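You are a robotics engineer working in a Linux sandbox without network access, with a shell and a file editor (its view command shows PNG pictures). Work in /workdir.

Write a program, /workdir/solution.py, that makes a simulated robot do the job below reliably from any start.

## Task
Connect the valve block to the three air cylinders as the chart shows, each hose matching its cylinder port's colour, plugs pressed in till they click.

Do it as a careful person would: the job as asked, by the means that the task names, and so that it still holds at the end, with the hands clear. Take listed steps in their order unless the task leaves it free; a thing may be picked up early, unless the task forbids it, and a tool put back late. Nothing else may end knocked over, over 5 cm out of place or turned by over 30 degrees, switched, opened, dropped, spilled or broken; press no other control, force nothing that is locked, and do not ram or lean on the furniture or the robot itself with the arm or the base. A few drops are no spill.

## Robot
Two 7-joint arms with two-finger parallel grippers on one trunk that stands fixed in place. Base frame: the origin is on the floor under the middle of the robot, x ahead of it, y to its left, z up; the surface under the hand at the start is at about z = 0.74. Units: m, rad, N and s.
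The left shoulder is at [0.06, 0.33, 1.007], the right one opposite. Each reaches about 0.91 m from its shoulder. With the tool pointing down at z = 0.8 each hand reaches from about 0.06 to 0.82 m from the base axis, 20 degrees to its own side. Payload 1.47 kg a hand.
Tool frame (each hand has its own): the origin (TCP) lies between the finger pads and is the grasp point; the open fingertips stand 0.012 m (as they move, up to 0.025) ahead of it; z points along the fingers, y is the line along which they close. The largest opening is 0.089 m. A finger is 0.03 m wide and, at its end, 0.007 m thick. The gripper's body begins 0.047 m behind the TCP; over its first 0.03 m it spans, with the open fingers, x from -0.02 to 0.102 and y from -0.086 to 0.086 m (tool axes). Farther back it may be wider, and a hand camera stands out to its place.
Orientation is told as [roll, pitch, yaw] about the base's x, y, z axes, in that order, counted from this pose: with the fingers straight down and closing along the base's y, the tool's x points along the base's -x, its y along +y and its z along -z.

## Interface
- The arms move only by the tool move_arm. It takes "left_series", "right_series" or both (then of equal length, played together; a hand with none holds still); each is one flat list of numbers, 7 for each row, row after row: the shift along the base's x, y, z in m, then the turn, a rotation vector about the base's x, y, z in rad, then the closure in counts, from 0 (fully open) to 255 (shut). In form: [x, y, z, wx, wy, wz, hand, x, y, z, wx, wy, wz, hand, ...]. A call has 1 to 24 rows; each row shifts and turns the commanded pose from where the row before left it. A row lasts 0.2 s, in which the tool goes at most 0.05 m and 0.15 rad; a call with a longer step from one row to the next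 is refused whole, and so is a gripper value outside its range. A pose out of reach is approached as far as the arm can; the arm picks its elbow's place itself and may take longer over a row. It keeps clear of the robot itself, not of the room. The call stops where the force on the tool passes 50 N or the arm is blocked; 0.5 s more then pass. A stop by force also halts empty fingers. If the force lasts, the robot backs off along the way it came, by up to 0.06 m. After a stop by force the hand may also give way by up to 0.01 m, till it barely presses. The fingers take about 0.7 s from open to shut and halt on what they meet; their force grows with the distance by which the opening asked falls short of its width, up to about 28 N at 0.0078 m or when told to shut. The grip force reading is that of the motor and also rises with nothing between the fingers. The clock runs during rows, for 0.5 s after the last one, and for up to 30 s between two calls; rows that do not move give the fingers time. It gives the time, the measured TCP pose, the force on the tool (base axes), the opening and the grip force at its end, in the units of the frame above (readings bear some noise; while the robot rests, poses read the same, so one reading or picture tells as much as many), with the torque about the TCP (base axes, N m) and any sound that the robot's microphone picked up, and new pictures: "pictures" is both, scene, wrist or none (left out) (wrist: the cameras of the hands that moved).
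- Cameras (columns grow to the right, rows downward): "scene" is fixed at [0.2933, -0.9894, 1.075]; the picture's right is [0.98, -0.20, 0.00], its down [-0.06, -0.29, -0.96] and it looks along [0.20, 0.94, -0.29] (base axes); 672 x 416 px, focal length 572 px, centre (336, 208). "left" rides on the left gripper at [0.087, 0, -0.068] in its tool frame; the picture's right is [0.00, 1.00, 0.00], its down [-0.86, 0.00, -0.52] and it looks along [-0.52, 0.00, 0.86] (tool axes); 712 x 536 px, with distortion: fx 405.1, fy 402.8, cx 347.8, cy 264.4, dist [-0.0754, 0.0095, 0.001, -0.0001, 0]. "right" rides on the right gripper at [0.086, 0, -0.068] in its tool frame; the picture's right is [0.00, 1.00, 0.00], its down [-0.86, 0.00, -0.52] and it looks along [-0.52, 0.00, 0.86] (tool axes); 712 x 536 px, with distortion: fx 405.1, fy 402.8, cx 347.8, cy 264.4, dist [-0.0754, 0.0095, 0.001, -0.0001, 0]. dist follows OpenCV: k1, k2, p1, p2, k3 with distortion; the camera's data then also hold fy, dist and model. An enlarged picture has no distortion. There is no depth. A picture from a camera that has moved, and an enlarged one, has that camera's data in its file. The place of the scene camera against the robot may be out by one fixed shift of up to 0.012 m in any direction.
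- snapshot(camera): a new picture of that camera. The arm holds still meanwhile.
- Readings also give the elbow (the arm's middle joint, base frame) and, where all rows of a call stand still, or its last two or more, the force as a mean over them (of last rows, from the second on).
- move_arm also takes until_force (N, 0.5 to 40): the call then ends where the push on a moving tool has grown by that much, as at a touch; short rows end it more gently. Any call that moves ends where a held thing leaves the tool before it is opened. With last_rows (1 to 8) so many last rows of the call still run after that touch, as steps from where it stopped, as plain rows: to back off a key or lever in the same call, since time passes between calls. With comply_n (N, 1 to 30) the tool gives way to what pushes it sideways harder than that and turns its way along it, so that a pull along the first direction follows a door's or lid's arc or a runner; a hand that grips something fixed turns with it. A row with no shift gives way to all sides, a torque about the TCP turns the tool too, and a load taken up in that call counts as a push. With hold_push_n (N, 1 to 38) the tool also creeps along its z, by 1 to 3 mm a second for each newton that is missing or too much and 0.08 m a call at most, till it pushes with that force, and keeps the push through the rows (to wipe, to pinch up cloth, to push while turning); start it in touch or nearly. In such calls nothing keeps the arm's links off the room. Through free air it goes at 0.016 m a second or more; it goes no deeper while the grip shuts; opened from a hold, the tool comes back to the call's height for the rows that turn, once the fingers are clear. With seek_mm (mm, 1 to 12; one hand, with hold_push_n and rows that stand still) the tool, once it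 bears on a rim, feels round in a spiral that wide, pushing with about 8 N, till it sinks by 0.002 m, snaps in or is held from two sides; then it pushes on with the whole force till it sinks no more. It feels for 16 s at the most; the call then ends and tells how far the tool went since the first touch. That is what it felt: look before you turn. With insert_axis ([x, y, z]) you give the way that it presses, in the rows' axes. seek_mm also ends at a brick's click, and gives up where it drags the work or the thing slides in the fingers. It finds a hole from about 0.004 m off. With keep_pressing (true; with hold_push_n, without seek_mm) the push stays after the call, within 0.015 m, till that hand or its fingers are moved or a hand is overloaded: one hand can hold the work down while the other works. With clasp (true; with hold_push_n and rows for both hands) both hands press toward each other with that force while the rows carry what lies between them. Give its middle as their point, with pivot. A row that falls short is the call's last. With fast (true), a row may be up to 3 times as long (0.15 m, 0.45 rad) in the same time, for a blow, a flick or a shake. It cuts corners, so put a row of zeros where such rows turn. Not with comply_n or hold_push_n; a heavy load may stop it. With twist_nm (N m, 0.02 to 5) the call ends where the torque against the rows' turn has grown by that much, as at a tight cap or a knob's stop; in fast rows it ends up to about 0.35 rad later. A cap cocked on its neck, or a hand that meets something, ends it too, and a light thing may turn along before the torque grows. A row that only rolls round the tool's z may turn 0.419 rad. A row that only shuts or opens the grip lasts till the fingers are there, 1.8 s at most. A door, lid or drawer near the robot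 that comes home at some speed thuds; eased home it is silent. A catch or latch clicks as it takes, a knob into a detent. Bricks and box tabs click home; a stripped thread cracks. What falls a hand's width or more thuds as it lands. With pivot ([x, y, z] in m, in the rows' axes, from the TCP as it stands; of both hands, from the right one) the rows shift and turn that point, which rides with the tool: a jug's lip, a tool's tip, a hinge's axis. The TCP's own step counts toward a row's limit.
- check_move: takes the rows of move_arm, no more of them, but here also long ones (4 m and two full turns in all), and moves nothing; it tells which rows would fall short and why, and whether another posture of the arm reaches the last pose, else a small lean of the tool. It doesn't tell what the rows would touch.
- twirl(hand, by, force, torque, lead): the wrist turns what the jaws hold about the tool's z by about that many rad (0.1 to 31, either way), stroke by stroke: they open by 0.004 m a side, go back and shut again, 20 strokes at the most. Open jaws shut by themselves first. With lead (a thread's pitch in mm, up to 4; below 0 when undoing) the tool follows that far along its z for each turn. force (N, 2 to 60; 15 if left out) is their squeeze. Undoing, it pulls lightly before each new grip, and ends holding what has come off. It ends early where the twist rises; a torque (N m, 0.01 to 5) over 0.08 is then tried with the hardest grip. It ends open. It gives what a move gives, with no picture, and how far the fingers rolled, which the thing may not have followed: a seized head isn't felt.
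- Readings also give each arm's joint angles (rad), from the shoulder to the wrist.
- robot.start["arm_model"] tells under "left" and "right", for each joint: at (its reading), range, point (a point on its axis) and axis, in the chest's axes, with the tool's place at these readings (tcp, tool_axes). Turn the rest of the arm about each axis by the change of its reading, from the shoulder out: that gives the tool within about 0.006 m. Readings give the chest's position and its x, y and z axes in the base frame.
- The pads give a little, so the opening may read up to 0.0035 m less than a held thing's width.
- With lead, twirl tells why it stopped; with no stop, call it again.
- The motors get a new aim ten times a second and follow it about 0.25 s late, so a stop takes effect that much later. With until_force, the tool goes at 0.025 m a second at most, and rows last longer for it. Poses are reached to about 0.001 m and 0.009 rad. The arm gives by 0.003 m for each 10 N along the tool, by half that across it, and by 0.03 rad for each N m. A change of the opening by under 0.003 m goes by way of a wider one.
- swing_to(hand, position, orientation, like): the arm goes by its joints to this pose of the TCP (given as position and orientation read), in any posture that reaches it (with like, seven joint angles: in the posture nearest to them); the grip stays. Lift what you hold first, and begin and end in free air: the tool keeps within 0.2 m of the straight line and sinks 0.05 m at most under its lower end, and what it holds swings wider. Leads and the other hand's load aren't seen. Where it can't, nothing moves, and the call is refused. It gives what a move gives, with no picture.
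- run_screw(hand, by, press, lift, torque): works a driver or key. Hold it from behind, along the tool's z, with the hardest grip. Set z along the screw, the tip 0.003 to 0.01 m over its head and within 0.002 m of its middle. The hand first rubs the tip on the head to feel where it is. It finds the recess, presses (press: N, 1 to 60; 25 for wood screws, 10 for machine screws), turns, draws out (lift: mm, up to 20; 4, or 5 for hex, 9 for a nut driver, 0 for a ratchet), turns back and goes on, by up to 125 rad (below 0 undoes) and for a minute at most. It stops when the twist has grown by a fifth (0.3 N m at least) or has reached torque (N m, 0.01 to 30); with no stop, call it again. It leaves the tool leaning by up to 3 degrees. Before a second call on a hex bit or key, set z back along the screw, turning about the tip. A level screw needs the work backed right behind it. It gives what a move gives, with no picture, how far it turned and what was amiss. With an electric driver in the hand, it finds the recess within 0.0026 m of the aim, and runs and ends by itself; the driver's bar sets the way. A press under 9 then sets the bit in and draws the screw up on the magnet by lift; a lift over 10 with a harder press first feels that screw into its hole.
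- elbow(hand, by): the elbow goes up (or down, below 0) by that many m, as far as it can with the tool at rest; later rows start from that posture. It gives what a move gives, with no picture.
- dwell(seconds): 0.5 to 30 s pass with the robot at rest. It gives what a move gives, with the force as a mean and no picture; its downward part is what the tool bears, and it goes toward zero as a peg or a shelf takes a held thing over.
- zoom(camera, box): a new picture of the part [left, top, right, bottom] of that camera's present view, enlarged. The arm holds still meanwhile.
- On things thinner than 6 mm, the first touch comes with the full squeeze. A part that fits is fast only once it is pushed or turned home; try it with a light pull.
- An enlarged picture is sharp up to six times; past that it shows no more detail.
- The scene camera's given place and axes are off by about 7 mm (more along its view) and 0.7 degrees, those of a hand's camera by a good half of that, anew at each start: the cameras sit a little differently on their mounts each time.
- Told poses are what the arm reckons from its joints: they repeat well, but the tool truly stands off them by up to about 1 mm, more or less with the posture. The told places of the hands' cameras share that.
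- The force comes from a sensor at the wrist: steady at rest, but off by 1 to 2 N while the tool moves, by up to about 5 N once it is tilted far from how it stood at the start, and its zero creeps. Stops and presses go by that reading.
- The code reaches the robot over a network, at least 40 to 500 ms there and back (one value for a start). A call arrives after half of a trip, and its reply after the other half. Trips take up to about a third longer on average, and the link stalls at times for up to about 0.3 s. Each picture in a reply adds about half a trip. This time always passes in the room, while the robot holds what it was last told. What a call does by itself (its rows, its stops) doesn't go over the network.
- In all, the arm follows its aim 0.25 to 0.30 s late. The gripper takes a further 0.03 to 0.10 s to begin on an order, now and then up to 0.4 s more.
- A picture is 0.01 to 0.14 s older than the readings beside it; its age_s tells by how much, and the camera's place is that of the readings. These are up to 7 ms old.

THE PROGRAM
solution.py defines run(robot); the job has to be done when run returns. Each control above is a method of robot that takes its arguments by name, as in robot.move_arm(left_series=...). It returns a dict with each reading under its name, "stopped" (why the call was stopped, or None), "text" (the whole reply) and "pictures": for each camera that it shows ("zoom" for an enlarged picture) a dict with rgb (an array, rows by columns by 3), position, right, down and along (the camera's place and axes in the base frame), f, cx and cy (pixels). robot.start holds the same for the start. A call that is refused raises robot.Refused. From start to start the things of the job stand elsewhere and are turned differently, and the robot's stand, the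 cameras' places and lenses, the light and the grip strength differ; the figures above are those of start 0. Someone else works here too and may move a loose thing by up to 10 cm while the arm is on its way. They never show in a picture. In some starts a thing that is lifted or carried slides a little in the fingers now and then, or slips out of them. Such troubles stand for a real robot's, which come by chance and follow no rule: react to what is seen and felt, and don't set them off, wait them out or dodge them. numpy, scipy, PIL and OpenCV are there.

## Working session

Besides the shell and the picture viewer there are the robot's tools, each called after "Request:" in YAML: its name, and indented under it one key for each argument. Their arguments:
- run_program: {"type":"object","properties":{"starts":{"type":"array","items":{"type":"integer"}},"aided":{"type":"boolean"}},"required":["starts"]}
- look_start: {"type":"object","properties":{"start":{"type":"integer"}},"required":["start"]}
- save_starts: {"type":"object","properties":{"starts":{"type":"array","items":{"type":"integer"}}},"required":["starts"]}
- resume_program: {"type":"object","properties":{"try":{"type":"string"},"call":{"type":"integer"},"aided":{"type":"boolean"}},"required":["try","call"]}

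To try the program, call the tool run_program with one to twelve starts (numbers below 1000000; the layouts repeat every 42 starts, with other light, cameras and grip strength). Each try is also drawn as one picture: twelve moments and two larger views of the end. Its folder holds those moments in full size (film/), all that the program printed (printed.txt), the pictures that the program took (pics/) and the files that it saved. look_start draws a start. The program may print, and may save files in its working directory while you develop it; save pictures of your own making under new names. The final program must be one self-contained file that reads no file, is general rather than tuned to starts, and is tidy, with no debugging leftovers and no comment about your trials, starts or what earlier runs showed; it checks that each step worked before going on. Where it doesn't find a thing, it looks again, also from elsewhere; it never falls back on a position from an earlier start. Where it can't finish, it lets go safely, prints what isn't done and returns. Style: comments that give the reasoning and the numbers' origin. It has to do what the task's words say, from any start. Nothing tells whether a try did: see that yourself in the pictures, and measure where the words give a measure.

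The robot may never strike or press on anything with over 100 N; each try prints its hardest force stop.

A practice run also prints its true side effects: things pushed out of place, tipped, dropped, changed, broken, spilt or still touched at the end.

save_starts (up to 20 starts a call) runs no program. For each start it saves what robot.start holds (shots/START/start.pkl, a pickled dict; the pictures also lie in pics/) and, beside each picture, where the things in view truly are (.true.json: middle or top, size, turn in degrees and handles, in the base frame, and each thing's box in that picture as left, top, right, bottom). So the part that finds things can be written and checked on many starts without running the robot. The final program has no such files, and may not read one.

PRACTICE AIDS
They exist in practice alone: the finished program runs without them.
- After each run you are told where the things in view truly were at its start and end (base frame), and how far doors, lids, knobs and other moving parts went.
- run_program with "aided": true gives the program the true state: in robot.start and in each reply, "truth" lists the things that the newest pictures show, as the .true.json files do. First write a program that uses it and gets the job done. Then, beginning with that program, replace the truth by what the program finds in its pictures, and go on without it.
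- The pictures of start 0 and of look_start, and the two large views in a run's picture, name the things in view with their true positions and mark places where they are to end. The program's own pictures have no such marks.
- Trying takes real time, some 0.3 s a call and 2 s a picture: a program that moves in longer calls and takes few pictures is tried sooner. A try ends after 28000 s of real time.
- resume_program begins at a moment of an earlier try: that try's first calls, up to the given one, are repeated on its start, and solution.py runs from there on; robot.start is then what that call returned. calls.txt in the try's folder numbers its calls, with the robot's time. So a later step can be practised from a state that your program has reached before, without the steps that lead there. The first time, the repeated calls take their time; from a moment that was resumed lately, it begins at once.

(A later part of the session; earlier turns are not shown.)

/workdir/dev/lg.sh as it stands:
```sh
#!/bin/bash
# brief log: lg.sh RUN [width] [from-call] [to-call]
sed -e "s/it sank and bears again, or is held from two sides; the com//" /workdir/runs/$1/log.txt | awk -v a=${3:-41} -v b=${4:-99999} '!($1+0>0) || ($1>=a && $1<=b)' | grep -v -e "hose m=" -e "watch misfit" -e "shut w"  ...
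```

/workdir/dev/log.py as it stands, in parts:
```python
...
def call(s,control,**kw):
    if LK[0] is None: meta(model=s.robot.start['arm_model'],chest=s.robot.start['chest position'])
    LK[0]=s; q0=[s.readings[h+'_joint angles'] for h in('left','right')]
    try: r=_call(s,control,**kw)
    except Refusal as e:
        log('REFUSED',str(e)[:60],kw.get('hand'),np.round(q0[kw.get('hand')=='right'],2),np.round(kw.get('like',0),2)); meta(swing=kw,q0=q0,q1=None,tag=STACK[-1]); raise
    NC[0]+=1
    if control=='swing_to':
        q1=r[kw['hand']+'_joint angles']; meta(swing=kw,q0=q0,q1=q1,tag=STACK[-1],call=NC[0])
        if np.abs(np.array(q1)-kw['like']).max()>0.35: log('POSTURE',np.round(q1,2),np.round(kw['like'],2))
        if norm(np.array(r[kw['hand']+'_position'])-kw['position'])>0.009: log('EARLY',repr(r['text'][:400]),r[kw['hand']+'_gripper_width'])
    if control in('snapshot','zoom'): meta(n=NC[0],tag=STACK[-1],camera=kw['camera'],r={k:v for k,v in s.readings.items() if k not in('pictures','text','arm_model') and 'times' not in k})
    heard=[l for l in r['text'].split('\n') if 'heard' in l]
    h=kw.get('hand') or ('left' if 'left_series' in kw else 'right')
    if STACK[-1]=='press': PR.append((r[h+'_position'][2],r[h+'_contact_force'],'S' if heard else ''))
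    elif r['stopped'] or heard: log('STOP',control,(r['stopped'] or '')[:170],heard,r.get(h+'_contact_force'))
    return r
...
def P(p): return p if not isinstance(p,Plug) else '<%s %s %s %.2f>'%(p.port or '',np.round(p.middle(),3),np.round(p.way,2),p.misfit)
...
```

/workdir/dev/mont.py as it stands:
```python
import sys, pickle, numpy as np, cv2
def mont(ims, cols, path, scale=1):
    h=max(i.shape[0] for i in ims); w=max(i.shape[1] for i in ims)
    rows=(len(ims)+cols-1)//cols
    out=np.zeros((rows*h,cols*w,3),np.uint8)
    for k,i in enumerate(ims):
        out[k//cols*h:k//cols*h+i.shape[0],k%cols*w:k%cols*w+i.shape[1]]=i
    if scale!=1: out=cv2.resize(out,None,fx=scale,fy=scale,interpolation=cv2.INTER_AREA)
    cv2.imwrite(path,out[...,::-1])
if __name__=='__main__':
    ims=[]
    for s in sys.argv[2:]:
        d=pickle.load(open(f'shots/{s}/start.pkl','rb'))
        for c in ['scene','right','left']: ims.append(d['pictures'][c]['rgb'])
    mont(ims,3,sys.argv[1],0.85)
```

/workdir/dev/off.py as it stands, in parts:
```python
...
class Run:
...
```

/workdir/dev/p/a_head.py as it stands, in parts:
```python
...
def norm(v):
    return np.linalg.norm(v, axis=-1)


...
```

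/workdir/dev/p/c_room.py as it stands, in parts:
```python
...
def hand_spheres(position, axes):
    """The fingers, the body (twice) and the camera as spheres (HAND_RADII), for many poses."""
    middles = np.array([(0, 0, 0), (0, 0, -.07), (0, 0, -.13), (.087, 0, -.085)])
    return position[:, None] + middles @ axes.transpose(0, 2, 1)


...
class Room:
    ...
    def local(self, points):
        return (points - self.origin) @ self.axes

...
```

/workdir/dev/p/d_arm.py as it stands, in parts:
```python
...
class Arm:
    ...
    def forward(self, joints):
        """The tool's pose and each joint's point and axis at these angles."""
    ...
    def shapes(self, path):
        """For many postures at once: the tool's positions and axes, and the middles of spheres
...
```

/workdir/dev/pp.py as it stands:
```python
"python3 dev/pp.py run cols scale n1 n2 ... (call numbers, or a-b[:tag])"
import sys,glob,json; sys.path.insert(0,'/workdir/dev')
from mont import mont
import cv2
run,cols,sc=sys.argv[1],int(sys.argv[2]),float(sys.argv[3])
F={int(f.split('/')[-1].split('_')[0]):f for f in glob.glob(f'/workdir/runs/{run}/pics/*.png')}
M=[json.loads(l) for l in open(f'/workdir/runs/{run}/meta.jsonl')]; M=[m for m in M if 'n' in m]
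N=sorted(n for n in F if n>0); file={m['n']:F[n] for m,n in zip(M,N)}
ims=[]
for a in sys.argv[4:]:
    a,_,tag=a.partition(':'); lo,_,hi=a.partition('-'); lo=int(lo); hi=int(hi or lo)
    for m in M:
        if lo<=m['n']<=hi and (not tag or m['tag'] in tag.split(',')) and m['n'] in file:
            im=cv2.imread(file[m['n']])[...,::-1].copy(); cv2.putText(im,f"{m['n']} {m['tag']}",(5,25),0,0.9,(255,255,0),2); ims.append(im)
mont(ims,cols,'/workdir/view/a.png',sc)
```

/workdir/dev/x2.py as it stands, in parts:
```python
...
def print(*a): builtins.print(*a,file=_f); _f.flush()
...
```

View /workdir/view/a.png

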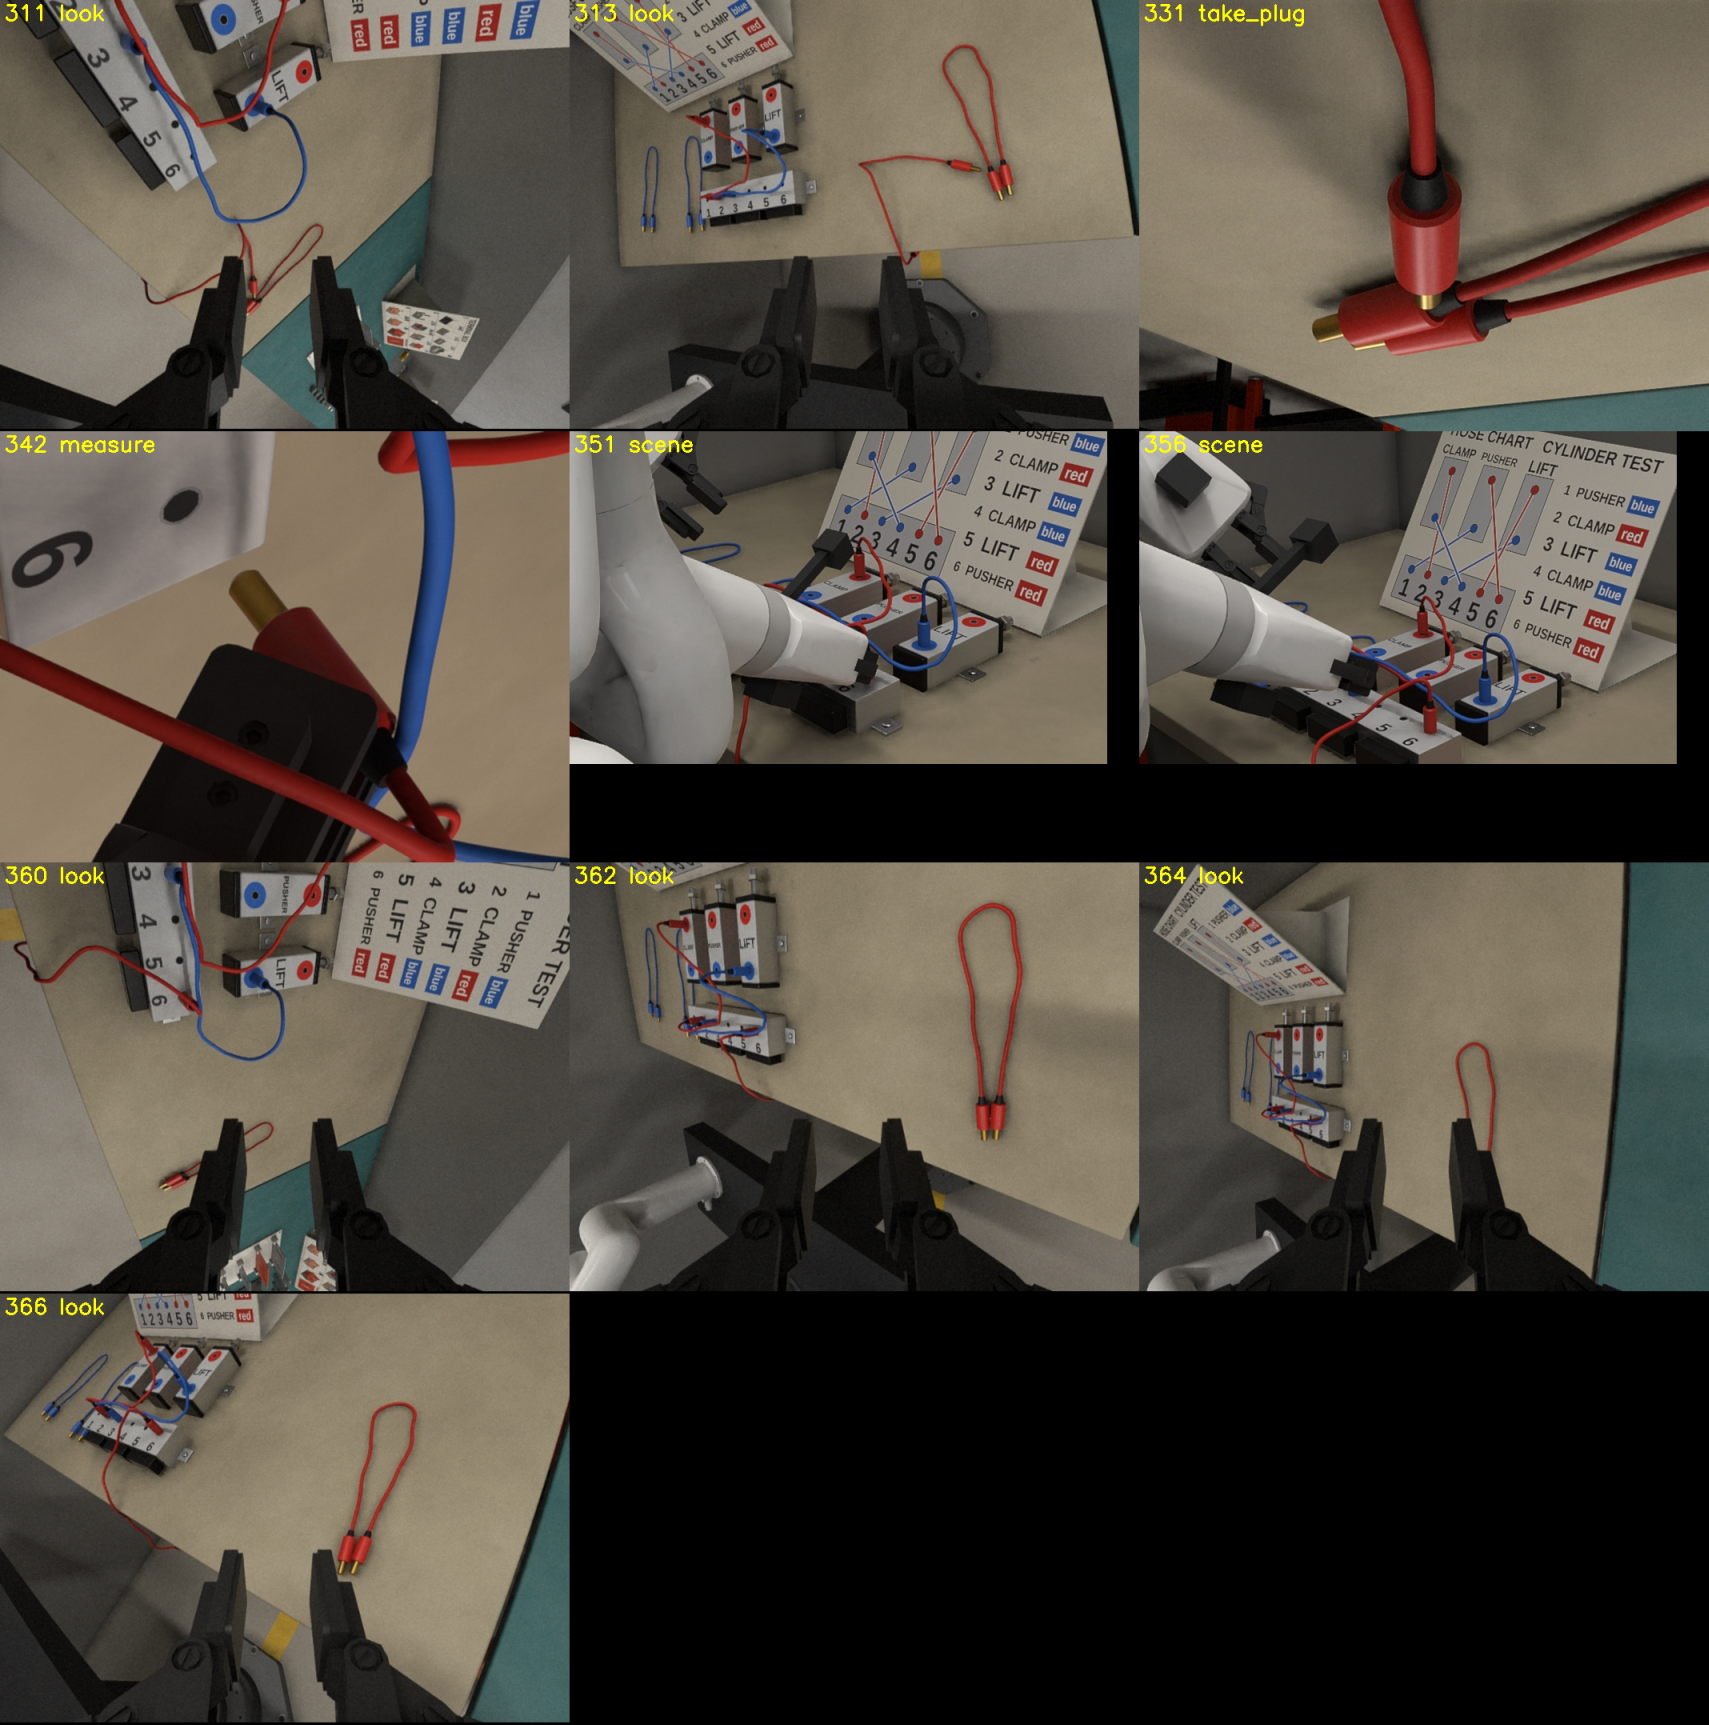

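```bash
cd /workdir/dev; sed -i "s/log('EARLY',repr(r\['text'\]\[:400\]),r\[kw\['hand'\]+'_gripper_width'\])/log('EARLY',np.round(r[kw['hand']+'_position'],3),'for',np.round(kw['position'],3))/" log.py; sed -i 's/-e " seat ("/-e " seat (" -e "EARLY .t: " -e "measured d" -e POSTURE/' lg.sh; sed -i 's/| cut -c1/-e "s,; the commanded pose.*got,," -e "s, (the readings are.*measured one,," -e "s,the force on the tool ,F ," | cut -c1/' lg.sh; ./lg.sh 022_start11 170 42 480; echo; ./lg.sh 022_start34 170 42 480
```

```text
 42 75.4 [-3. -0.7 2.8 2.5 -7. 1.3 0.6 -1.2 0.6 0.6 -0.2 -0. -0. ]
 42 75.4 [-3.7 0.1 0.9 10. 5.6 -0.7 -1.8 2.2 -0.3 -1. -0.3 -0.9 0.2]
 42 75.4 [(red, (valve, 1), (red, 0)), (blue, (valve, 2), (blue, 2)), (red, (valve, 5), (red, 1)), (blue, (valve, 0), (blue, 1)), (red, (red, 2), (valve, 4)), (blue, (blu
 42 75.4 look red
 60 116.4 look blue
 79 169.2 connect (7, (valve, 1))
 79 169.2 take_plug (right, < [ 0.432 -0.222 0.749] [-0.98 -0.21 -0.01] 0.53>, angle 56)
 88 196.4 REFUSED right [ 0.49 -0.2 0.15 2.78 -0.23 0.05 0.66] [ 1.05 0.36 -0.03 2.62 0.94 -0.87 -0.16]
 88 196.4 REFUSED right [ 0.49 -0.2 0.15 2.78 -0.23 0.05 0.66] [ 0.85 0.12 -0.01 2.73 0.3 -0.48 0.32]
 90 201.2 press_in ((valve, 1), 10)
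 102 219.4 PRESS right True depth 12.6 off along -2.6 across -1.0 Fend [ 2.6 2.7 -3.6] | 1/4 4/4 6/3 8/6 9/9 10/12 14/10S 13/-4
 108 228.7 look red
 136 292.5 shift (red, None, 0.02)
 136 292.5 TROUBLE a red hose cannot be reached
 136 292.5 look red
 149 326.4 REFUSED right [-0.55 -0.81 0.01 2.96 -0.02 0.89 0.2 ] [-2.56 -1.61 -0.29 3. 0.67 2.49 -1.68]
 150 329.2 REFUSED right [-1.41 -1.31 -0.16 2.87 0.35 1.81 -0.53] [-2.56 -1.61 -0.29 3. 0.67 2.49 -1.68]
 150 329.2 REFUSED right [-1.41 -1.31 -0.16 2.87 0.35 1.81 -0.53] [-2.02 -1.44 -0.21 2.97 0.49 2.13 -1.17]
 150 329.2 REFUSED right [-1.41 -1.31 -0.16 2.87 0.35 1.81 -0.53] [-2.03 -1.11 -0.19 2.74 0.47 2.07 -1.29]
 163 371.8 shift (red, None, 0.02)
 163 371.8 TROUBLE a red hose cannot be reached
 163 371.8 look red
 190 447.0 shift (red, None, 0.02)
 190 447.0 TROUBLE a red hose cannot be reached
 190 447.0 look red
 211 500.9 pull_out (valve, 1)
 211 500.9 seize ((valve, 1),)
 217 536.3 STOP move_arm [heard: pop] [-0.8, -0.2, -0.6]
 218 539.3 lay_down (right)
 219 541.7 REFUSED right [ 0.84 0.06 -0.04 2.54 1.24 -0.35 -0.7 ] [-0.18 0.41 0.01 1.78 -0.03 1.28 -0.27]
 219 541.7 REFUSED right [ 0.84 0.06 -0.04 2.54 1.24 -0.35 -0.7 ] [ 0.17 0.15 0.04 2.26 0.54 0.57 -0.53]
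 219 541.7 REFUSED right [ 0.84 0.06 -0.04 2.54 1.24 -0.35 -0.7 ] [ 0.08 0.03 0.01 2.27 0.49 0.71 -0.57]
 219 541.7 REFUSED right [ 0.84 0.06 -0.04 2.54 1.24 -0.35 -0.7 ] [ 0.17 -0.01 -0. 2.29 0.47 0.7 -0.47]
 219 541.7 REFUSED right [ 0.84 0.06 -0.04 2.54 1.24 -0.35 -0.7 ] [ 0.43 0.09 0.02 2.3 0.6 0.57 -0.23]
 219 541.7 REFUSED right [ 0.84 0.06 -0.04 2.54 1.24 -0.35 -0.7 ] [ 0.35 0.1 0.03 2.28 0.6 0.6 -0.3 ]
 219 541.7 REFUSED right [ 0.84 0.06 -0.04 2.54 1.24 -0.35 -0.7 ] [ 0.34 0.16 0.04 2.19 0.57 0.63 -0.26]
 219 541.7 REFUSED right [ 0.84 0.06 -0.04 2.54 1.24 -0.35 -0.7 ] [ 0.26 0. 0. 2.25 0.53 0.76 -0.31]
 219 541.7 REFUSED right [ 0.84 0.06 -0.04 2.54 1.24 -0.35 -0.7 ] [ 0.33 0.2 0.04 2.12 0.47 0.6 -0.22]
 219 541.7 REFUSED right [ 0.84 0.06 -0.04 2.54 1.24 -0.35 -0.7 ] [ 0.41 0.06 0.01 2.25 0.46 0.6 -0.16]
 225 559.1 laid [ 0.4963 -0.5214 0.8205]
 226 559.1 look red
 245 598.7 connect (7, (valve, 1))
 245 598.7 take_plug (right, < [ 0.581 -0.386 0.747] [-0.95 0.31 0. ] 0.55>, angle 56)
 245 598.7 TROUBLE the right arm has no free way there
 245 598.7 look red
 266 657.5 connect (7, (valve, 1))
 266 657.5 take_plug (right, < [ 0.581 -0.386 0.747] [-0.95 0.32 -0. ] 0.56>, angle 56)
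 276 685.8 REFUSED right [0.41 0.09 0.1 2.4 0.15 0.11 0.3 ] [ 1.05 0.35 -0.03 2.61 0.95 -0.86 -0.17]
 278 689.9 press_in ((valve, 1), 10)
 290 708.6 PRESS right True depth 12.8 off along -2.1 across -1.0 Fend [ 2.4 2. -3.9] | 1/3 4/3 7/3 8/6 9/9 11/9 14/11S 13/-4
 296 717.8 look red
 316 759.2 connect (1, (red, 0))
 316 759.2 take_plug (right, < [ 0.602 -0.304 0.753] [-0.13 -0.94 -0.32] 0.50>, angle 56)
 325 780.8 press_in ((red, 0), 40)
 327 789.9 STOP swing_to stopped (left hand): the arm was blocked (forearm on something outside); the commanded pose is now the measured one [] [-0.3, 0.7, 0.3]
 340 804.7 PRESS right True depth 13.7 off along -2.5 across -0.7 Fend [4.9 1.6 0.5] | 1/1 3/4 6/3 7/6 8/9 8/10 9/13 9/16 14/13S 14/0
 346 816.7 connect (6, (valve, 2))
 346 816.7 take_plug (left, < [0.493 0.151 0.747] [-1. -0.06 -0. ] 0.63>, angle 56)
 358 840.0 press_in ((valve, 2), 10)
 370 857.3 PRESS left True depth 12.6 off along -0.5 across 0.7 Fend [ 2.9 -2.5 -3. ] | 3/1 5/4 8/4 9/6 10/9 11/12 15/10S 15/-3
 376 866.4 look blue
 395 901.4 REFUSED left [ 1.67 -0.2 -0.18 2.46 0.05 -0.2 0.5 ] [ 1.6 -0.22 0.08 2.36 -1.2 0.56 1.55]
 395 901.4 REFUSED left [ 1.67 -0.2 -0.18 2.46 0.05 -0.2 0.5 ] [ 1.53 -0.22 0.08 2.24 -0.45 0.48 0.89]
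 395 901.4 REFUSED left [ 1.67 -0.2 -0.18 2.46 0.05 -0.2 0.5 ] [ 1.51 0.02 -0.01 2.15 -0.5 0.31 0.87]
 395 901.4 REFUSED left [ 1.67 -0.2 -0.18 2.46 0.05 -0.2 0.5 ] [ 1.56 0.03 -0.02 2.18 -0.65 0.29 1.06]
 395 901.4 connect (1, (blue, 2))
 395 901.4 take_plug (left, < [0.502 0.148 0.752] [-0.5 0.8 -0.33] 0.83>, angle 56)
 405 925.5 press_in ((blue, 2), -40)
 417 944.9 PRESS left False depth -0.7 off along -2.8 across 0.2 Fend [1.5 0.4 1.4] | 2/2 2/6 3/8 3/1
 431 959.7 PRESS left True depth 12.9 off along -1.1 across 0.7 Fend [ 2.1 -2.8 1.6] | 2/2 3/5 8/3 9/6 10/7 10/10 11/11 15/10S 15/2
 437 970.8 look red
 439 975.5 STOP swing_to stopped (left hand): the arm was blocked; the commanded pose is now the measured one [] [-0.2, 0.5, 0.2]
 439 975.5 TROUBLE the left arm was stopped on its way
 439 975.5 look red
 458 1008.7 connect (5, (valve, 5))
 458 1008.7 take_plug (right, < [ 0.622 -0.499 0.747] [-1. 0.04 0. ] 0.57>, angle 68)
 458 1008.7 TROUBLE the right arm has no free way there
 458 1008.7 look red
 File "solution.py", line 1970, in run
 try: _run(robot); log(END real %d s%(time.time()-t))
 ~~~~^^^^^^^
 File "solution.py", line 1854, in run
 if job.step():
 ~~~~~~~~^^
 File "solution.py", line 1964, in step
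 try: return _step(s)
 ~~~~~^^^
 File "solution.py", line 1907, in g
 try: r=f(s,*a,**k)
 ~^^^^^^^^^^
 File "solution.py", line 1476, in step
 return self.look(colour)
 ~~~~~~~~~^^^^^^^^
 File "solution.py", line 1907, in g
 try: r=f(s,*a,**k)
 ~^^^^^^^^^^
 File "solution.py", line 1399, in look
 views += arm.tour(arm.viewpoints(points, 3, (0.28, 0.45), 35),
 ~~~~~~~~~~~~~~^^^^^^^^^^^^^^^^^^^^^^^^^^^^^
 File "solution.py", line 580, in viewpoints
 known = known + np.eye(3) * 0.1 / np.mean(distances) ** 2 + 0 * news[0]
 ~~~~^^^
IndexError: index 0 is out of bounds for axis 0 with size 0


 42 68.5 [-0.7 1.3 4.7 -0.8 3.2 6.7 0.4 -3. -0.5 1.9 -0.7 0.4 -0.8]
 42 68.5 [ 7.5 -1.2 1.8 2. 3.5 4.4 -2.3 0.2 3.6 -0.5 1.5 -2.6 0.1]
 42 68.5 [(red, (valve, 1), (red, 0)), (blue, (valve, 2), (blue, 2)), (red, (valve, 5), (red, 1)), (blue, (valve, 0), (blue, 1)), (red, (red, 2), (valve, 4)), (blue, (blu
 42 68.5 look red
 60 107.0 look blue
 80 153.7 connect (7, (valve, 1))
 80 153.7 take_plug (right, < [ 0.642 -0.362 0.747] [-1. -0. -0.] 0.64>, angle 62)
 90 182.8 press_in ((valve, 1), 10)
 101 197.0 PRESS right True depth 10.8 off along -1.9 across -0.2 Fend [ 2.3 1.9 -3.9] | 1/4 5/4 8/5 9/7 10/10 13/10S 13/-4
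 107 204.9 look red
 137 265.5 shift (red, None, 0.02)
 144 286.4 STOP move_arm stopped in row 2 (right hand): F changed by as much as was asked [] [1.9, -0.2, -4.6]
 146 288.8 TROUBLE the hose is caught somewhere
 147 291.0 look red
 175 346.2 REFUSED right [-0.3 0.09 0.04 2. 0.99 0.99 -1.7 ] [-0.82 -0.96 1.35 3.01 -0.28 -0.77 1.34]
 177 351.2 REFUSED right [-0.65 -0.64 1.07 2.88 0.13 -0.56 0.56] [-0.82 -0.96 1.35 3.01 -0.28 -0.77 1.34]
 177 351.2 REFUSED right [-0.65 -0.64 1.07 2.88 0.13 -0.56 0.56] [-0.72 -1.16 1.28 3.02 -0.36 -0.68 1.48]
 178 353.4 REFUSED right [-0.76 -0.71 1.19 2.83 -0.04 -0.59 0.85] [-0.82 -0.96 1.35 3.01 -0.28 -0.77 1.34]
 178 353.4 shift (red, None, 0.02)
 184 374.2 STOP move_arm stopped in row 1 (right hand): F changed by as much as was asked [] [0.6, -0.7, 0.1]
 186 376.1 TROUBLE the hose is caught somewhere
 187 378.3 look red
 214 435.7 shift (red, None, 0.02)
 221 459.6 STOP move_arm stopped in row 2 (right hand): F changed by as much as was asked [heard: thud] [-0.6, 0.6, 0.2]
 223 462.1 TROUBLE the hose is caught somewhere
 224 465.1 look red
 255 526.9 pull_out (valve, 1)
 255 526.9 seize ((valve, 1),)
 260 550.1 STOP move_arm [heard: pop] [0.1, -0.9, 0.1]
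 261 552.8 lay_down (right)
 261 552.8 REFUSED right [ 1.04 0.35 -0.03 2.61 0.94 -0.85 -0.17] [ 0.44 -0.09 -0.01 2.39 0.24 0.6 0.09]
 261 552.8 REFUSED right [ 1.04 0.35 -0.03 2.61 0.94 -0.85 -0.17] [ 0.55 0.06 -0.02 2.39 -0.13 0.17 0.51]
 261 552.8 REFUSED right [ 1.04 0.35 -0.03 2.61 0.94 -0.85 -0.17] [ 0.51 -0.05 -0.03 2.65 0.3 0.01 0.04]
 261 552.8 REFUSED right [ 1.04 0.35 -0.03 2.61 0.94 -0.85 -0.17] [0.61 0.15 0. 2.15 0.16 0.57 0.33]
 261 552.8 REFUSED right [ 1.04 0.35 -0.03 2.61 0.94 -0.85 -0.17] [ 0.41 -0.16 -0.07 2.61 0.4 0.18 -0.28]
 261 552.8 REFUSED right [ 1.04 0.35 -0.03 2.61 0.94 -0.85 -0.17] [ 0.5 0.02 -0. 2.57 0.06 0.02 0.2 ]
 261 552.8 REFUSED right [ 1.04 0.35 -0.03 2.61 0.94 -0.85 -0.17] [ 0.42 0.09 0.01 2.17 0.21 0.64 -0.03]
 261 552.8 REFUSED right [ 1.04 0.35 -0.03 2.61 0.94 -0.85 -0.17] [0.48 0.11 0. 2.39 0.09 0.11 0.16]
 261 552.8 REFUSED right [ 1.04 0.35 -0.03 2.61 0.94 -0.85 -0.17] [ 0.29 -0.13 -0.02 2.41 0.33 0.66 -0.04]
 262 559.9 REFUSED right [ 0.92 0.02 -0.15 2.61 1.1 -0.34 -0.54] [-0.15 0.36 0.01 1.86 0.09 1.28 -0.12]
 262 559.9 REFUSED right [ 0.92 0.02 -0.15 2.61 1.1 -0.34 -0.54] [ 0.33 0.23 0.04 2.09 0.46 0.64 -0.11]
 262 559.9 REFUSED right [ 0.92 0.02 -0.15 2.61 1.1 -0.34 -0.54] [ 0.29 0.08 0.01 2.2 0.46 0.71 -0.16]
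 262 559.9 REFUSED right [ 0.92 0.02 -0.15 2.61 1.1 -0.34 -0.54] [ 0.2 0.18 0.04 2.18 0.39 0.65 -0.47]
 262 559.9 REFUSED right [ 0.92 0.02 -0.15 2.61 1.1 -0.34 -0.54] [ 0.21 0.26 0.04 2.02 0.35 0.71 -0.4 ]
 262 559.9 REFUSED right [ 0.92 0.02 -0.15 2.61 1.1 -0.34 -0.54] [ 0.25 0.06 0.01 2.22 0.36 0.73 -0.4 ]
 262 559.9 REFUSED right [ 0.92 0.02 -0.15 2.61 1.1 -0.34 -0.54] [ 0.19 0.1 0.02 2.15 0.35 0.76 -0.44]
 262 559.9 TROUBLE the robot found no way there for the right arm
 264 575.6 STOP move_arm stopped in row 6 (right hand): F changed by as much as was asked [] [-0.6, -0.8, 0.6]
 266 578.8 look red
 284 612.5 connect (7, (valve, 1))
 284 612.5 take_plug (right, < [ 0.502 -0.532 0.747] [-0.93 -0.38 -0. ] 0.70>, angle 56)
 293 640.2 press_in ((valve, 1), 10)
 304 654.6 PRESS right True depth 10.8 off along -1.0 across 1.0 Fend [ 2.7 1.8 -2.3] | 3/1 5/4 8/4 9/8 10/10 13/9S 13/-2
 310 661.9 look red
 332 703.2 shift (red, < [ 0.419 -0.28 0.747] [-0.89 0.46 0. ] 1.01>, 0.2)
 339 723.3 STOP move_arm stopped in row 6 (right hand): F changed by as much as was asked [] [2.1, 1.7, -2.9]
 341 728.7 TROUBLE the hose is caught somewhere
 342 730.9 look red
 363 765.5 shift (red, < [ 0.439 -0.218 0.749] [-0.56 0.83 -0.04] 0.52>, 0.2)
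 371 785.5 STOP move_arm stopped in row 6 (right hand): F changed by as much as was asked [] [1.5, 1.5, -1.6]
 373 790.5 TROUBLE the hose is caught somewhere
 374 792.7 look red
 392 818.4 shift (red, < [ 0.442 -0.216 0.747] [-0.61 0.8 -0. ] 0.66>, 0.2)
 399 834.6 STOP move_arm stopped in row 5 (right hand): F changed by as much as was asked [] [1.7, 1.6, -2.6]
 401 839.3 TROUBLE the hose is caught somewhere
 402 841.6 look red
 423 875.6 connect (1, (red, 0))
 423 875.6 take_plug (right, < [ 0.629 -0.319 0.751] [-0.27 -0.92 -0.29] 0.68>, angle 56)
 432 898.0 press_in ((red, 0), 40)
 434 906.7 STOP swing_to stopped (left hand): the arm was blocked; the commanded pose is now the measured one [] [-0.2, -0.5, 0.7]
 435 909.6 STOP swing_to stopped (left hand): the arm was blocked (forearm on something outside); the commanded pose is now the measured one [] [-0.3, -0.1, 1.1]
 447 920.6 PRESS right True depth 13.2 off along -1.2 across 0.6 Fend [3.1 2.1 0.5] | 2/2 5/3 8/3 9/5 10/7 11/10 11/11 15/11S 15/0
 453 930.6 connect (6, (valve, 2))
 453 930.6 take_plug (left, < [0.482 0.157 0.749] [-0.99 -0.11 -0.01] 0.71>, angle 56)
 465 952.0 press_in ((valve, 2), 10)
 477 966.2 PRESS left True depth 12.8 off along -0.4 across 0.4 Fend [ 3.8 -2.7 -1.8] | 3/2 4/7 8/3 10/6 10/8 12/12 16/9S 16/-2
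 File "solution.py", line 1970, in run
 try: _run(robot); log(END real %d s%(time.time()-t))
 ~~~~^^^^^^^
 File "solution.py", line 1854, in run
 if job.step():
 ~~~~~~~~^^
 File "solution.py", line 1964, in step
 try: return _step(s)
 ~~~~~^^^
 File "solution.py", line 1907, in g
 try: r=f(s,*a,**k)
 ~^^^^^^^^^^
 File "solution.py", line 1476, in step
 return self.look(colour)
 ~~~~~~~~~^^^^^^^^
 File "solution.py", line 1907, in g
 try: r=f(s,*a,**k)
 ~^^^^^^^^^^
 File "solution.py", line 1399, in look
 views += arm.tour(arm.viewpoints(points, 3, (0.28, 0.45), 35),
 ~~~~~~~~~~~~~~^^^^^^^^^^^^^^^^^^^^^^^^^^^^^
 File "solution.py", line 580, in viewpoints
 known = known + np.eye(3) * 0.1 / np.mean(distances) ** 2 + 0 * news[0]
 ~~~~^^^
IndexError: index 0 is out of bounds for axis 0 with size 0
```

```bash
cd /workdir/dev; cat > sw.py <<'E'
"sw.py run a b: swings between calls"
from off import *
r=Run(sys.argv[1]); a,b=int(sys.argv[2]),int(sys.argv[3]); print('origin',r.room.origin); last=0
for m in r.all:
    if 'swing' in m:
        last=m.get('call',last)
        if a<=last<=b:
            h=m['swing']['hand']; arm=r.arm[h]; q=np.array(m['swing']['like']); (p,A),_,_=arm.forward(q)
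            print(m.get('call','REF'),h,m['tag'],'local',np.round(r.room.local(np.array(m['swing']['position'])),3),'z',np.round(A[:,2],2),'like',np.round(q,2))
E
python3 sw.py 022_start11 80 92;python3 sw.py 022_start34 81 92; python3 pp.py 022_start11 3 0.7 48-50:look 80-114; cp ../view/a.png ../view/b.png;  python3 pp.py 022_start34 3 0.7 48-50:look 81-116
```

```text
origin [ 0.5276 -0.1055  0.    ]
80 left take_plug local [-0.228  0.465  1.1  ] z [-0.  0. -1.] like [-0.11 -0.79 -0.01  2.31 -0.01  1.63 -0.12]
81 right take_plug local [-0.08  -0.112  0.823] z [-0.54 -0.11 -0.83] like [0.26 0.44 0.   1.88 0.03 1.4  0.04]
87 right connect local [-0.125 -0.044  0.872] z [-0.16  0.14 -0.98] like [ 0.4  -0.06 -0.    2.4   0.24  0.93 -0.04]
88 right connect local [-0.129  0.039  0.879] z [ 0.42  0.26 -0.87] like [ 0.49 -0.2   0.14  2.77 -0.27  0.05  0.69]
REF right connect local [-0.074  0.051  0.864] z [ 0.82  0.14 -0.56] like [ 1.05  0.36 -0.03  2.62  0.94 -0.87 -0.16]
REF right connect local [-0.107  0.095  0.86 ] z [ 0.56  0.41 -0.72] like [ 0.85  0.12 -0.01  2.73  0.3  -0.48  0.32]
89 right connect local [-0.12   0.051  0.909] z [ 0.56  0.41 -0.72] like [ 0.69 -0.19  0.06  2.86  0.26 -0.3   0.29]
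90 right connect local [-0.074  0.051  0.864] z [ 0.82  0.14 -0.56] like [ 1.05  0.36 -0.03  2.62  0.94 -0.87 -0.16]
92 left measure local [-0.026  0.208  0.832] z [ 0.13 -0.98 -0.17] like [-0.09  0.51  0.1   2.26  1.61  1.32 -1.3 ]
origin [ 0.5279 -0.1046  0.    ]
81 left take_plug local [-0.227  0.464  1.1  ] z [-0.  0. -1.] like [-0.11 -0.79 -0.01  2.31 -0.01  1.63 -0.12]
82 right take_plug local [ 0.128 -0.258  0.821] z [-0.47 -0.   -0.88] like [-0.04  1.3  -0.    0.37 -0.02  1.95 -0.05]
88 right connect local [0.202 0.029 0.854] z [-0.05  0.2  -0.98] like [0.28 1.13 0.04 0.63 0.18 1.37 0.1 ]
89 right connect local [0.023 0.186 0.888] z [ 0.49  0.29 -0.82] like [ 0.89  0.39 -0.21  2.05 -0.22  0.12  0.82]
90 right connect local [-0.075  0.05   0.863] z [ 0.87  0.15 -0.47] like [ 1.04  0.45 -0.02  2.63  0.88 -1.04 -0.05]
92 left measure local [-0.026  0.207  0.832] z [ 0.13 -0.98 -0.17] like [-0.09  0.51  0.1   2.26  1.61  1.32 -1.3 ]
```

View /workdir/view/b.png

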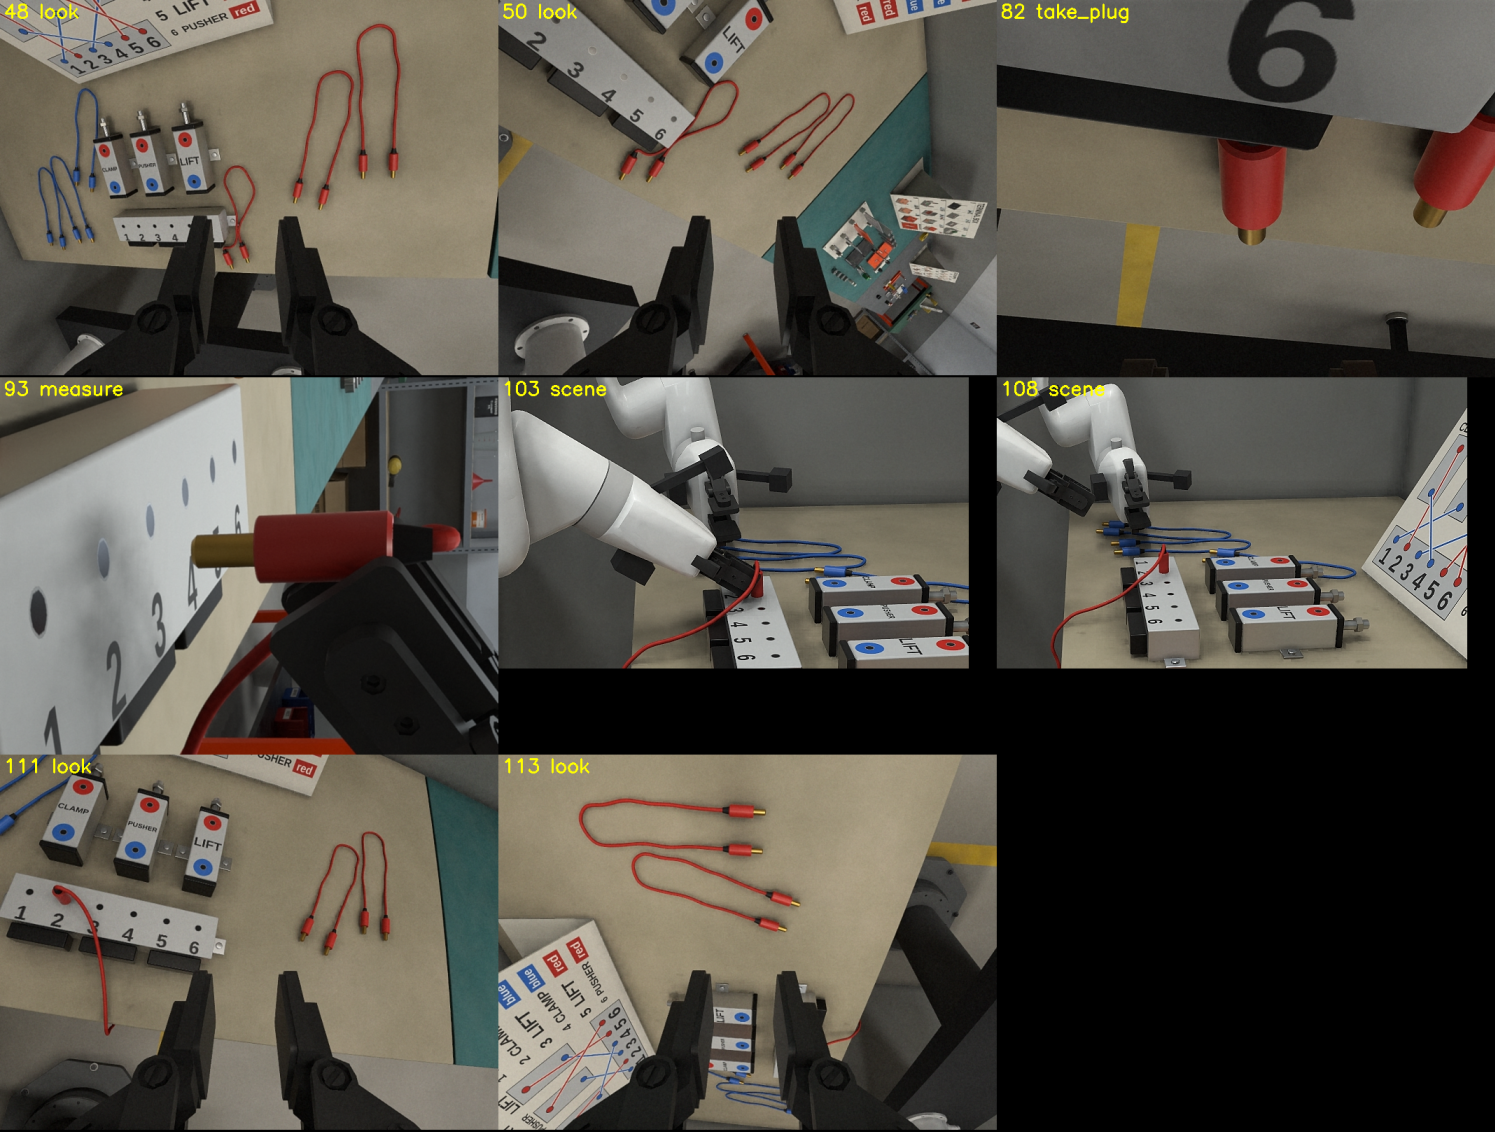

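View /workdir/view/a.png

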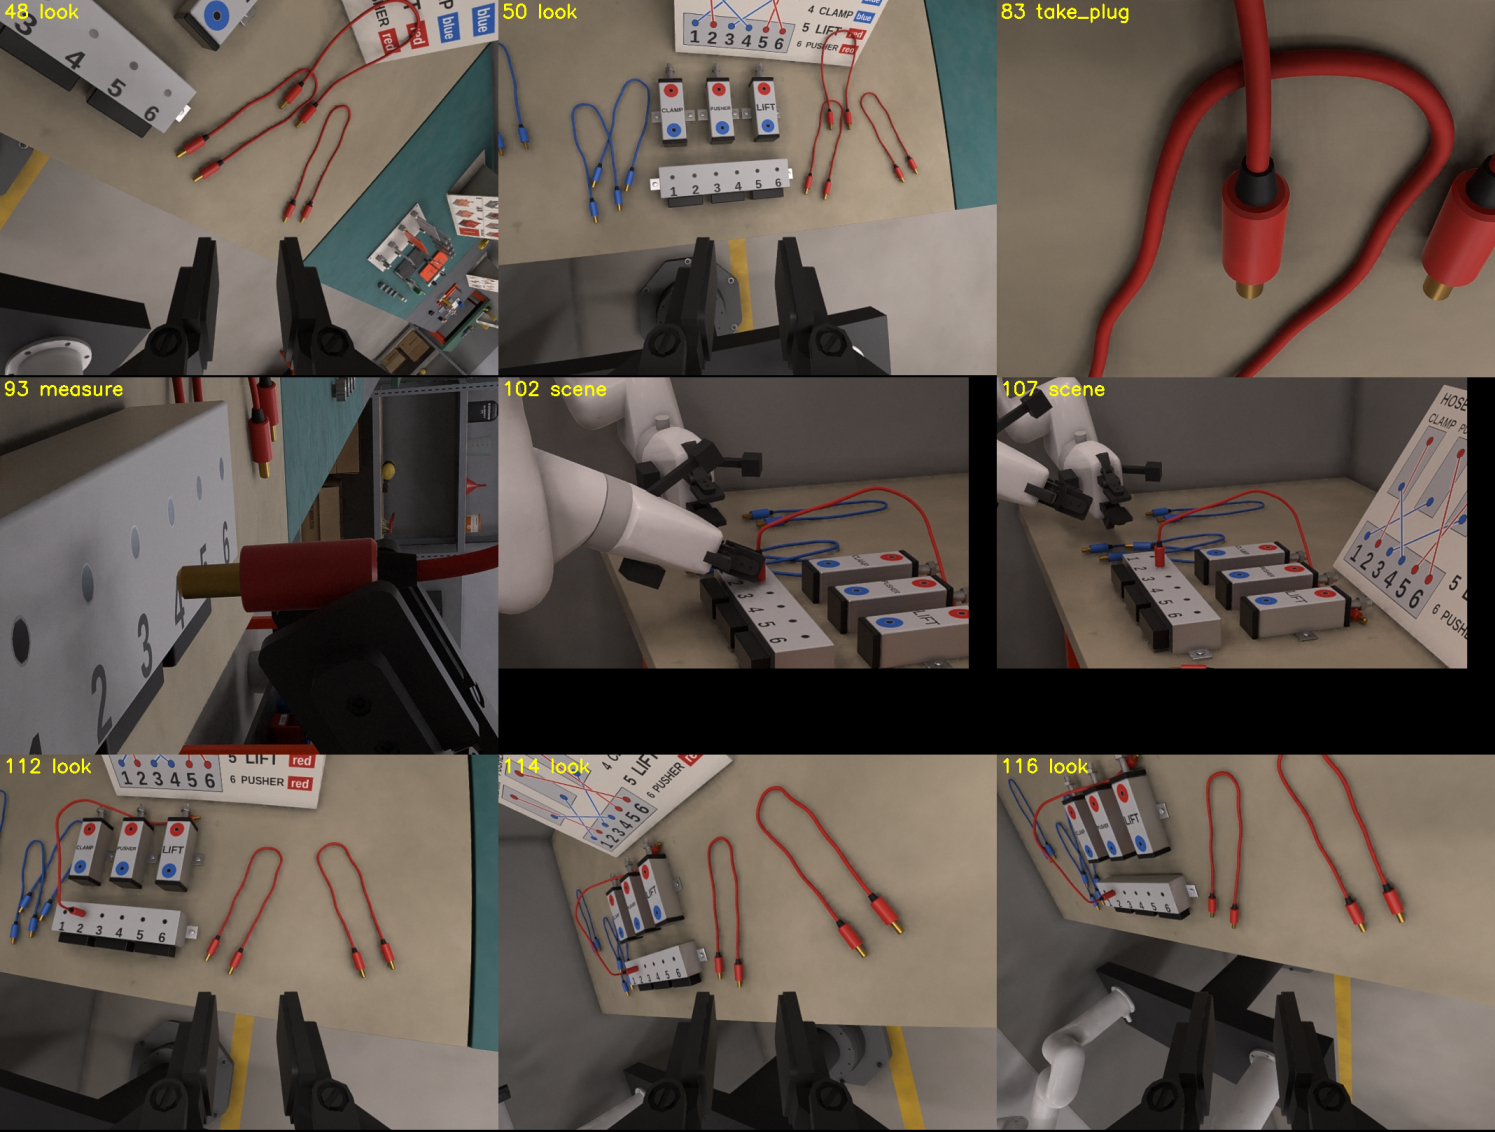

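```bash
cd /workdir/dev; cat > t23.py <<'E'
from off import *
rows=[]
for d in sorted(glob.glob('/workdir/runs/022_*')):
    r=Run(d.split('/')[-1])
    for m in r.all:
        if 'swing' not in m: continue
        h=m['swing']['hand']; arm=r.arm[h]; q0=np.array(m['q0'][h=='right']); like=np.array(m['swing']['like']); ok=m['q1'] is not None
        path=np.linspace(q0,like,25); P,A,M=arm.shapes(path)
        stray=norm(P[:,None]-np.linspace(P[0],P[-1],30)).min(1).max(); sink=min(P[0,2],P[-1,2])-P[:,2].min()
        # nearest approach to trunk axis of links, hand
        S=np.concatenate([M,hand_spheres(P,A)],1); trunk=norm(S[...,:2]).min()
        o=arm.other; Po,Ao,Mo=o.shapes(np.array(m['q0'][h!='right'])); So=np.concatenate([Mo,hand_spheres(Po,Ao)],1)[0]
        other=norm(S[:,:,None]-So).min()
        W=np.array([arm.forward(q)[1] for q in path]) # joint points
        low=[min(W[0,k,2],W[-1,k,2])-W[:,k,2].min() for k in(3,4,5,6)]
        rows.append([ok,stray,sink,trunk,other,np.abs(like-q0).max(),norm(P[0]-P[-1]),q0[3],like[3],q0[5],like[5],path[:,3].max(),*low,W[:,5,2].min(),W[0,5,2],W[-1,5,2],P[0,2],P[-1,2],np.abs(np.array(m['q1'])-like).max() if ok else 0])
R=np.array(rows,float); np.save('/tmp/sw.npy',R); ok=R[:,0]>0; print(ok.sum(),(~ok).sum())
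names='ok stray sink trunk other dq dist q4a q4b q6a q6b q4max low3 low4 low5 low6 wristmin wrista wristb za zb dev'.split()
for k,n in enumerate(names): print('%9s'%n,'ok',np.percentile(R[ok,k],[0,1,10,50,90,99,100]).round(3),'ref',np.percentile(R[~ok,k],[0,10,50,90,100]).round(3))
print(r.arm['right'].low,r.arm['right'].high)
E
python3 t23.py
```

```text
2181 91
       ok ok [1. 1. 1. 1. 1. 1. 1.] ref [0. 0. 0. 0. 0.]
    stray ok [0.    0.001 0.005 0.02  0.067 0.127 0.175] ref [0.001 0.007 0.034 0.065 0.101]
     sink ok [0.    0.    0.    0.    0.008 0.033 0.04 ] ref [0.    0.    0.    0.011 0.025]
    trunk ok [0.001 0.065 0.171 0.295 0.394 0.51  0.592] ref [0.003 0.035 0.209 0.279 0.351]
    other ok [0.093 0.13  0.182 0.39  0.668 0.821 0.923] ref [0.035 0.15  0.424 0.491 0.669]
       dq ok [0.109 0.21  0.45  0.956 1.746 3.082 3.88 ] ref [0.176 0.488 1.032 1.618 3.876]
     dist ok [0.008 0.029 0.079 0.193 0.431 0.631 0.834] ref [0.02  0.041 0.089 0.271 0.546]
      q4a ok [0.372 0.559 0.953 1.808 2.618 2.979 3.037] ref [0.965 1.635 2.536 2.834 2.958]
      q4b ok [0.295 0.559 0.955 1.808 2.614 2.979 3.037] ref [0.831 1.755 2.291 2.964 3.023]
      q6a ok [-1.518 -0.967  0.339  1.271  1.709  1.975  2.752] ref [-0.988 -0.853  0.047  1.37   1.838]
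      q6b ok [-1.519 -0.983  0.339  1.271  1.707  1.978  2.773] ref [-1.276 -0.767  0.573  1.442  2.494]
    q4max ok [0.491 0.856 1.26  2.098 2.782 3.013 3.037] ref [1.52  1.815 2.562 2.964 3.023]
     low3 ok [0. 0. 0. 0. 0. 0. 0.] ref [0. 0. 0. 0. 0.]
     low4 ok [0.    0.    0.    0.    0.    0.    0.043] ref [0. 0. 0. 0. 0.]
     low5 ok [0.    0.    0.    0.    0.    0.    0.043] ref [0. 0. 0. 0. 0.]
     low6 ok [0.    0.    0.    0.    0.    0.005 0.038] ref [0.    0.    0.    0.    0.012]
 wristmin ok [0.837 0.899 1.021 1.164 1.277 1.347 1.436] ref [0.912 0.94  1.04  1.211 1.355]
   wrista ok [0.838 0.94  1.054 1.211 1.337 1.393 1.443] ref [0.94  0.94  1.057 1.211 1.443]
   wristb ok [0.837 0.93  1.051 1.211 1.342 1.393 1.443] ref [0.912 0.946 1.111 1.253 1.41 ]
       za ok [0.806 0.82  0.871 1.027 1.111 1.179 1.239] ref [0.834 0.863 0.897 1.064 1.219]
       zb ok [0.815 0.821 0.866 1.027 1.111 1.179 1.237] ref [0.848 0.863 0.91  1.052 1.227]
      dev ok [0.002 0.003 0.006 0.02  0.075 0.213 1.523] ref [0. 0. 0. 0. 0.]
[-3.0543 -2.0246 -3.0543 -0.0524 -3.0543 -1.6581 -3.0543] [3.0543 2.0595 3.0543 3.1591 3.0543 3.1067 3.0543]
```

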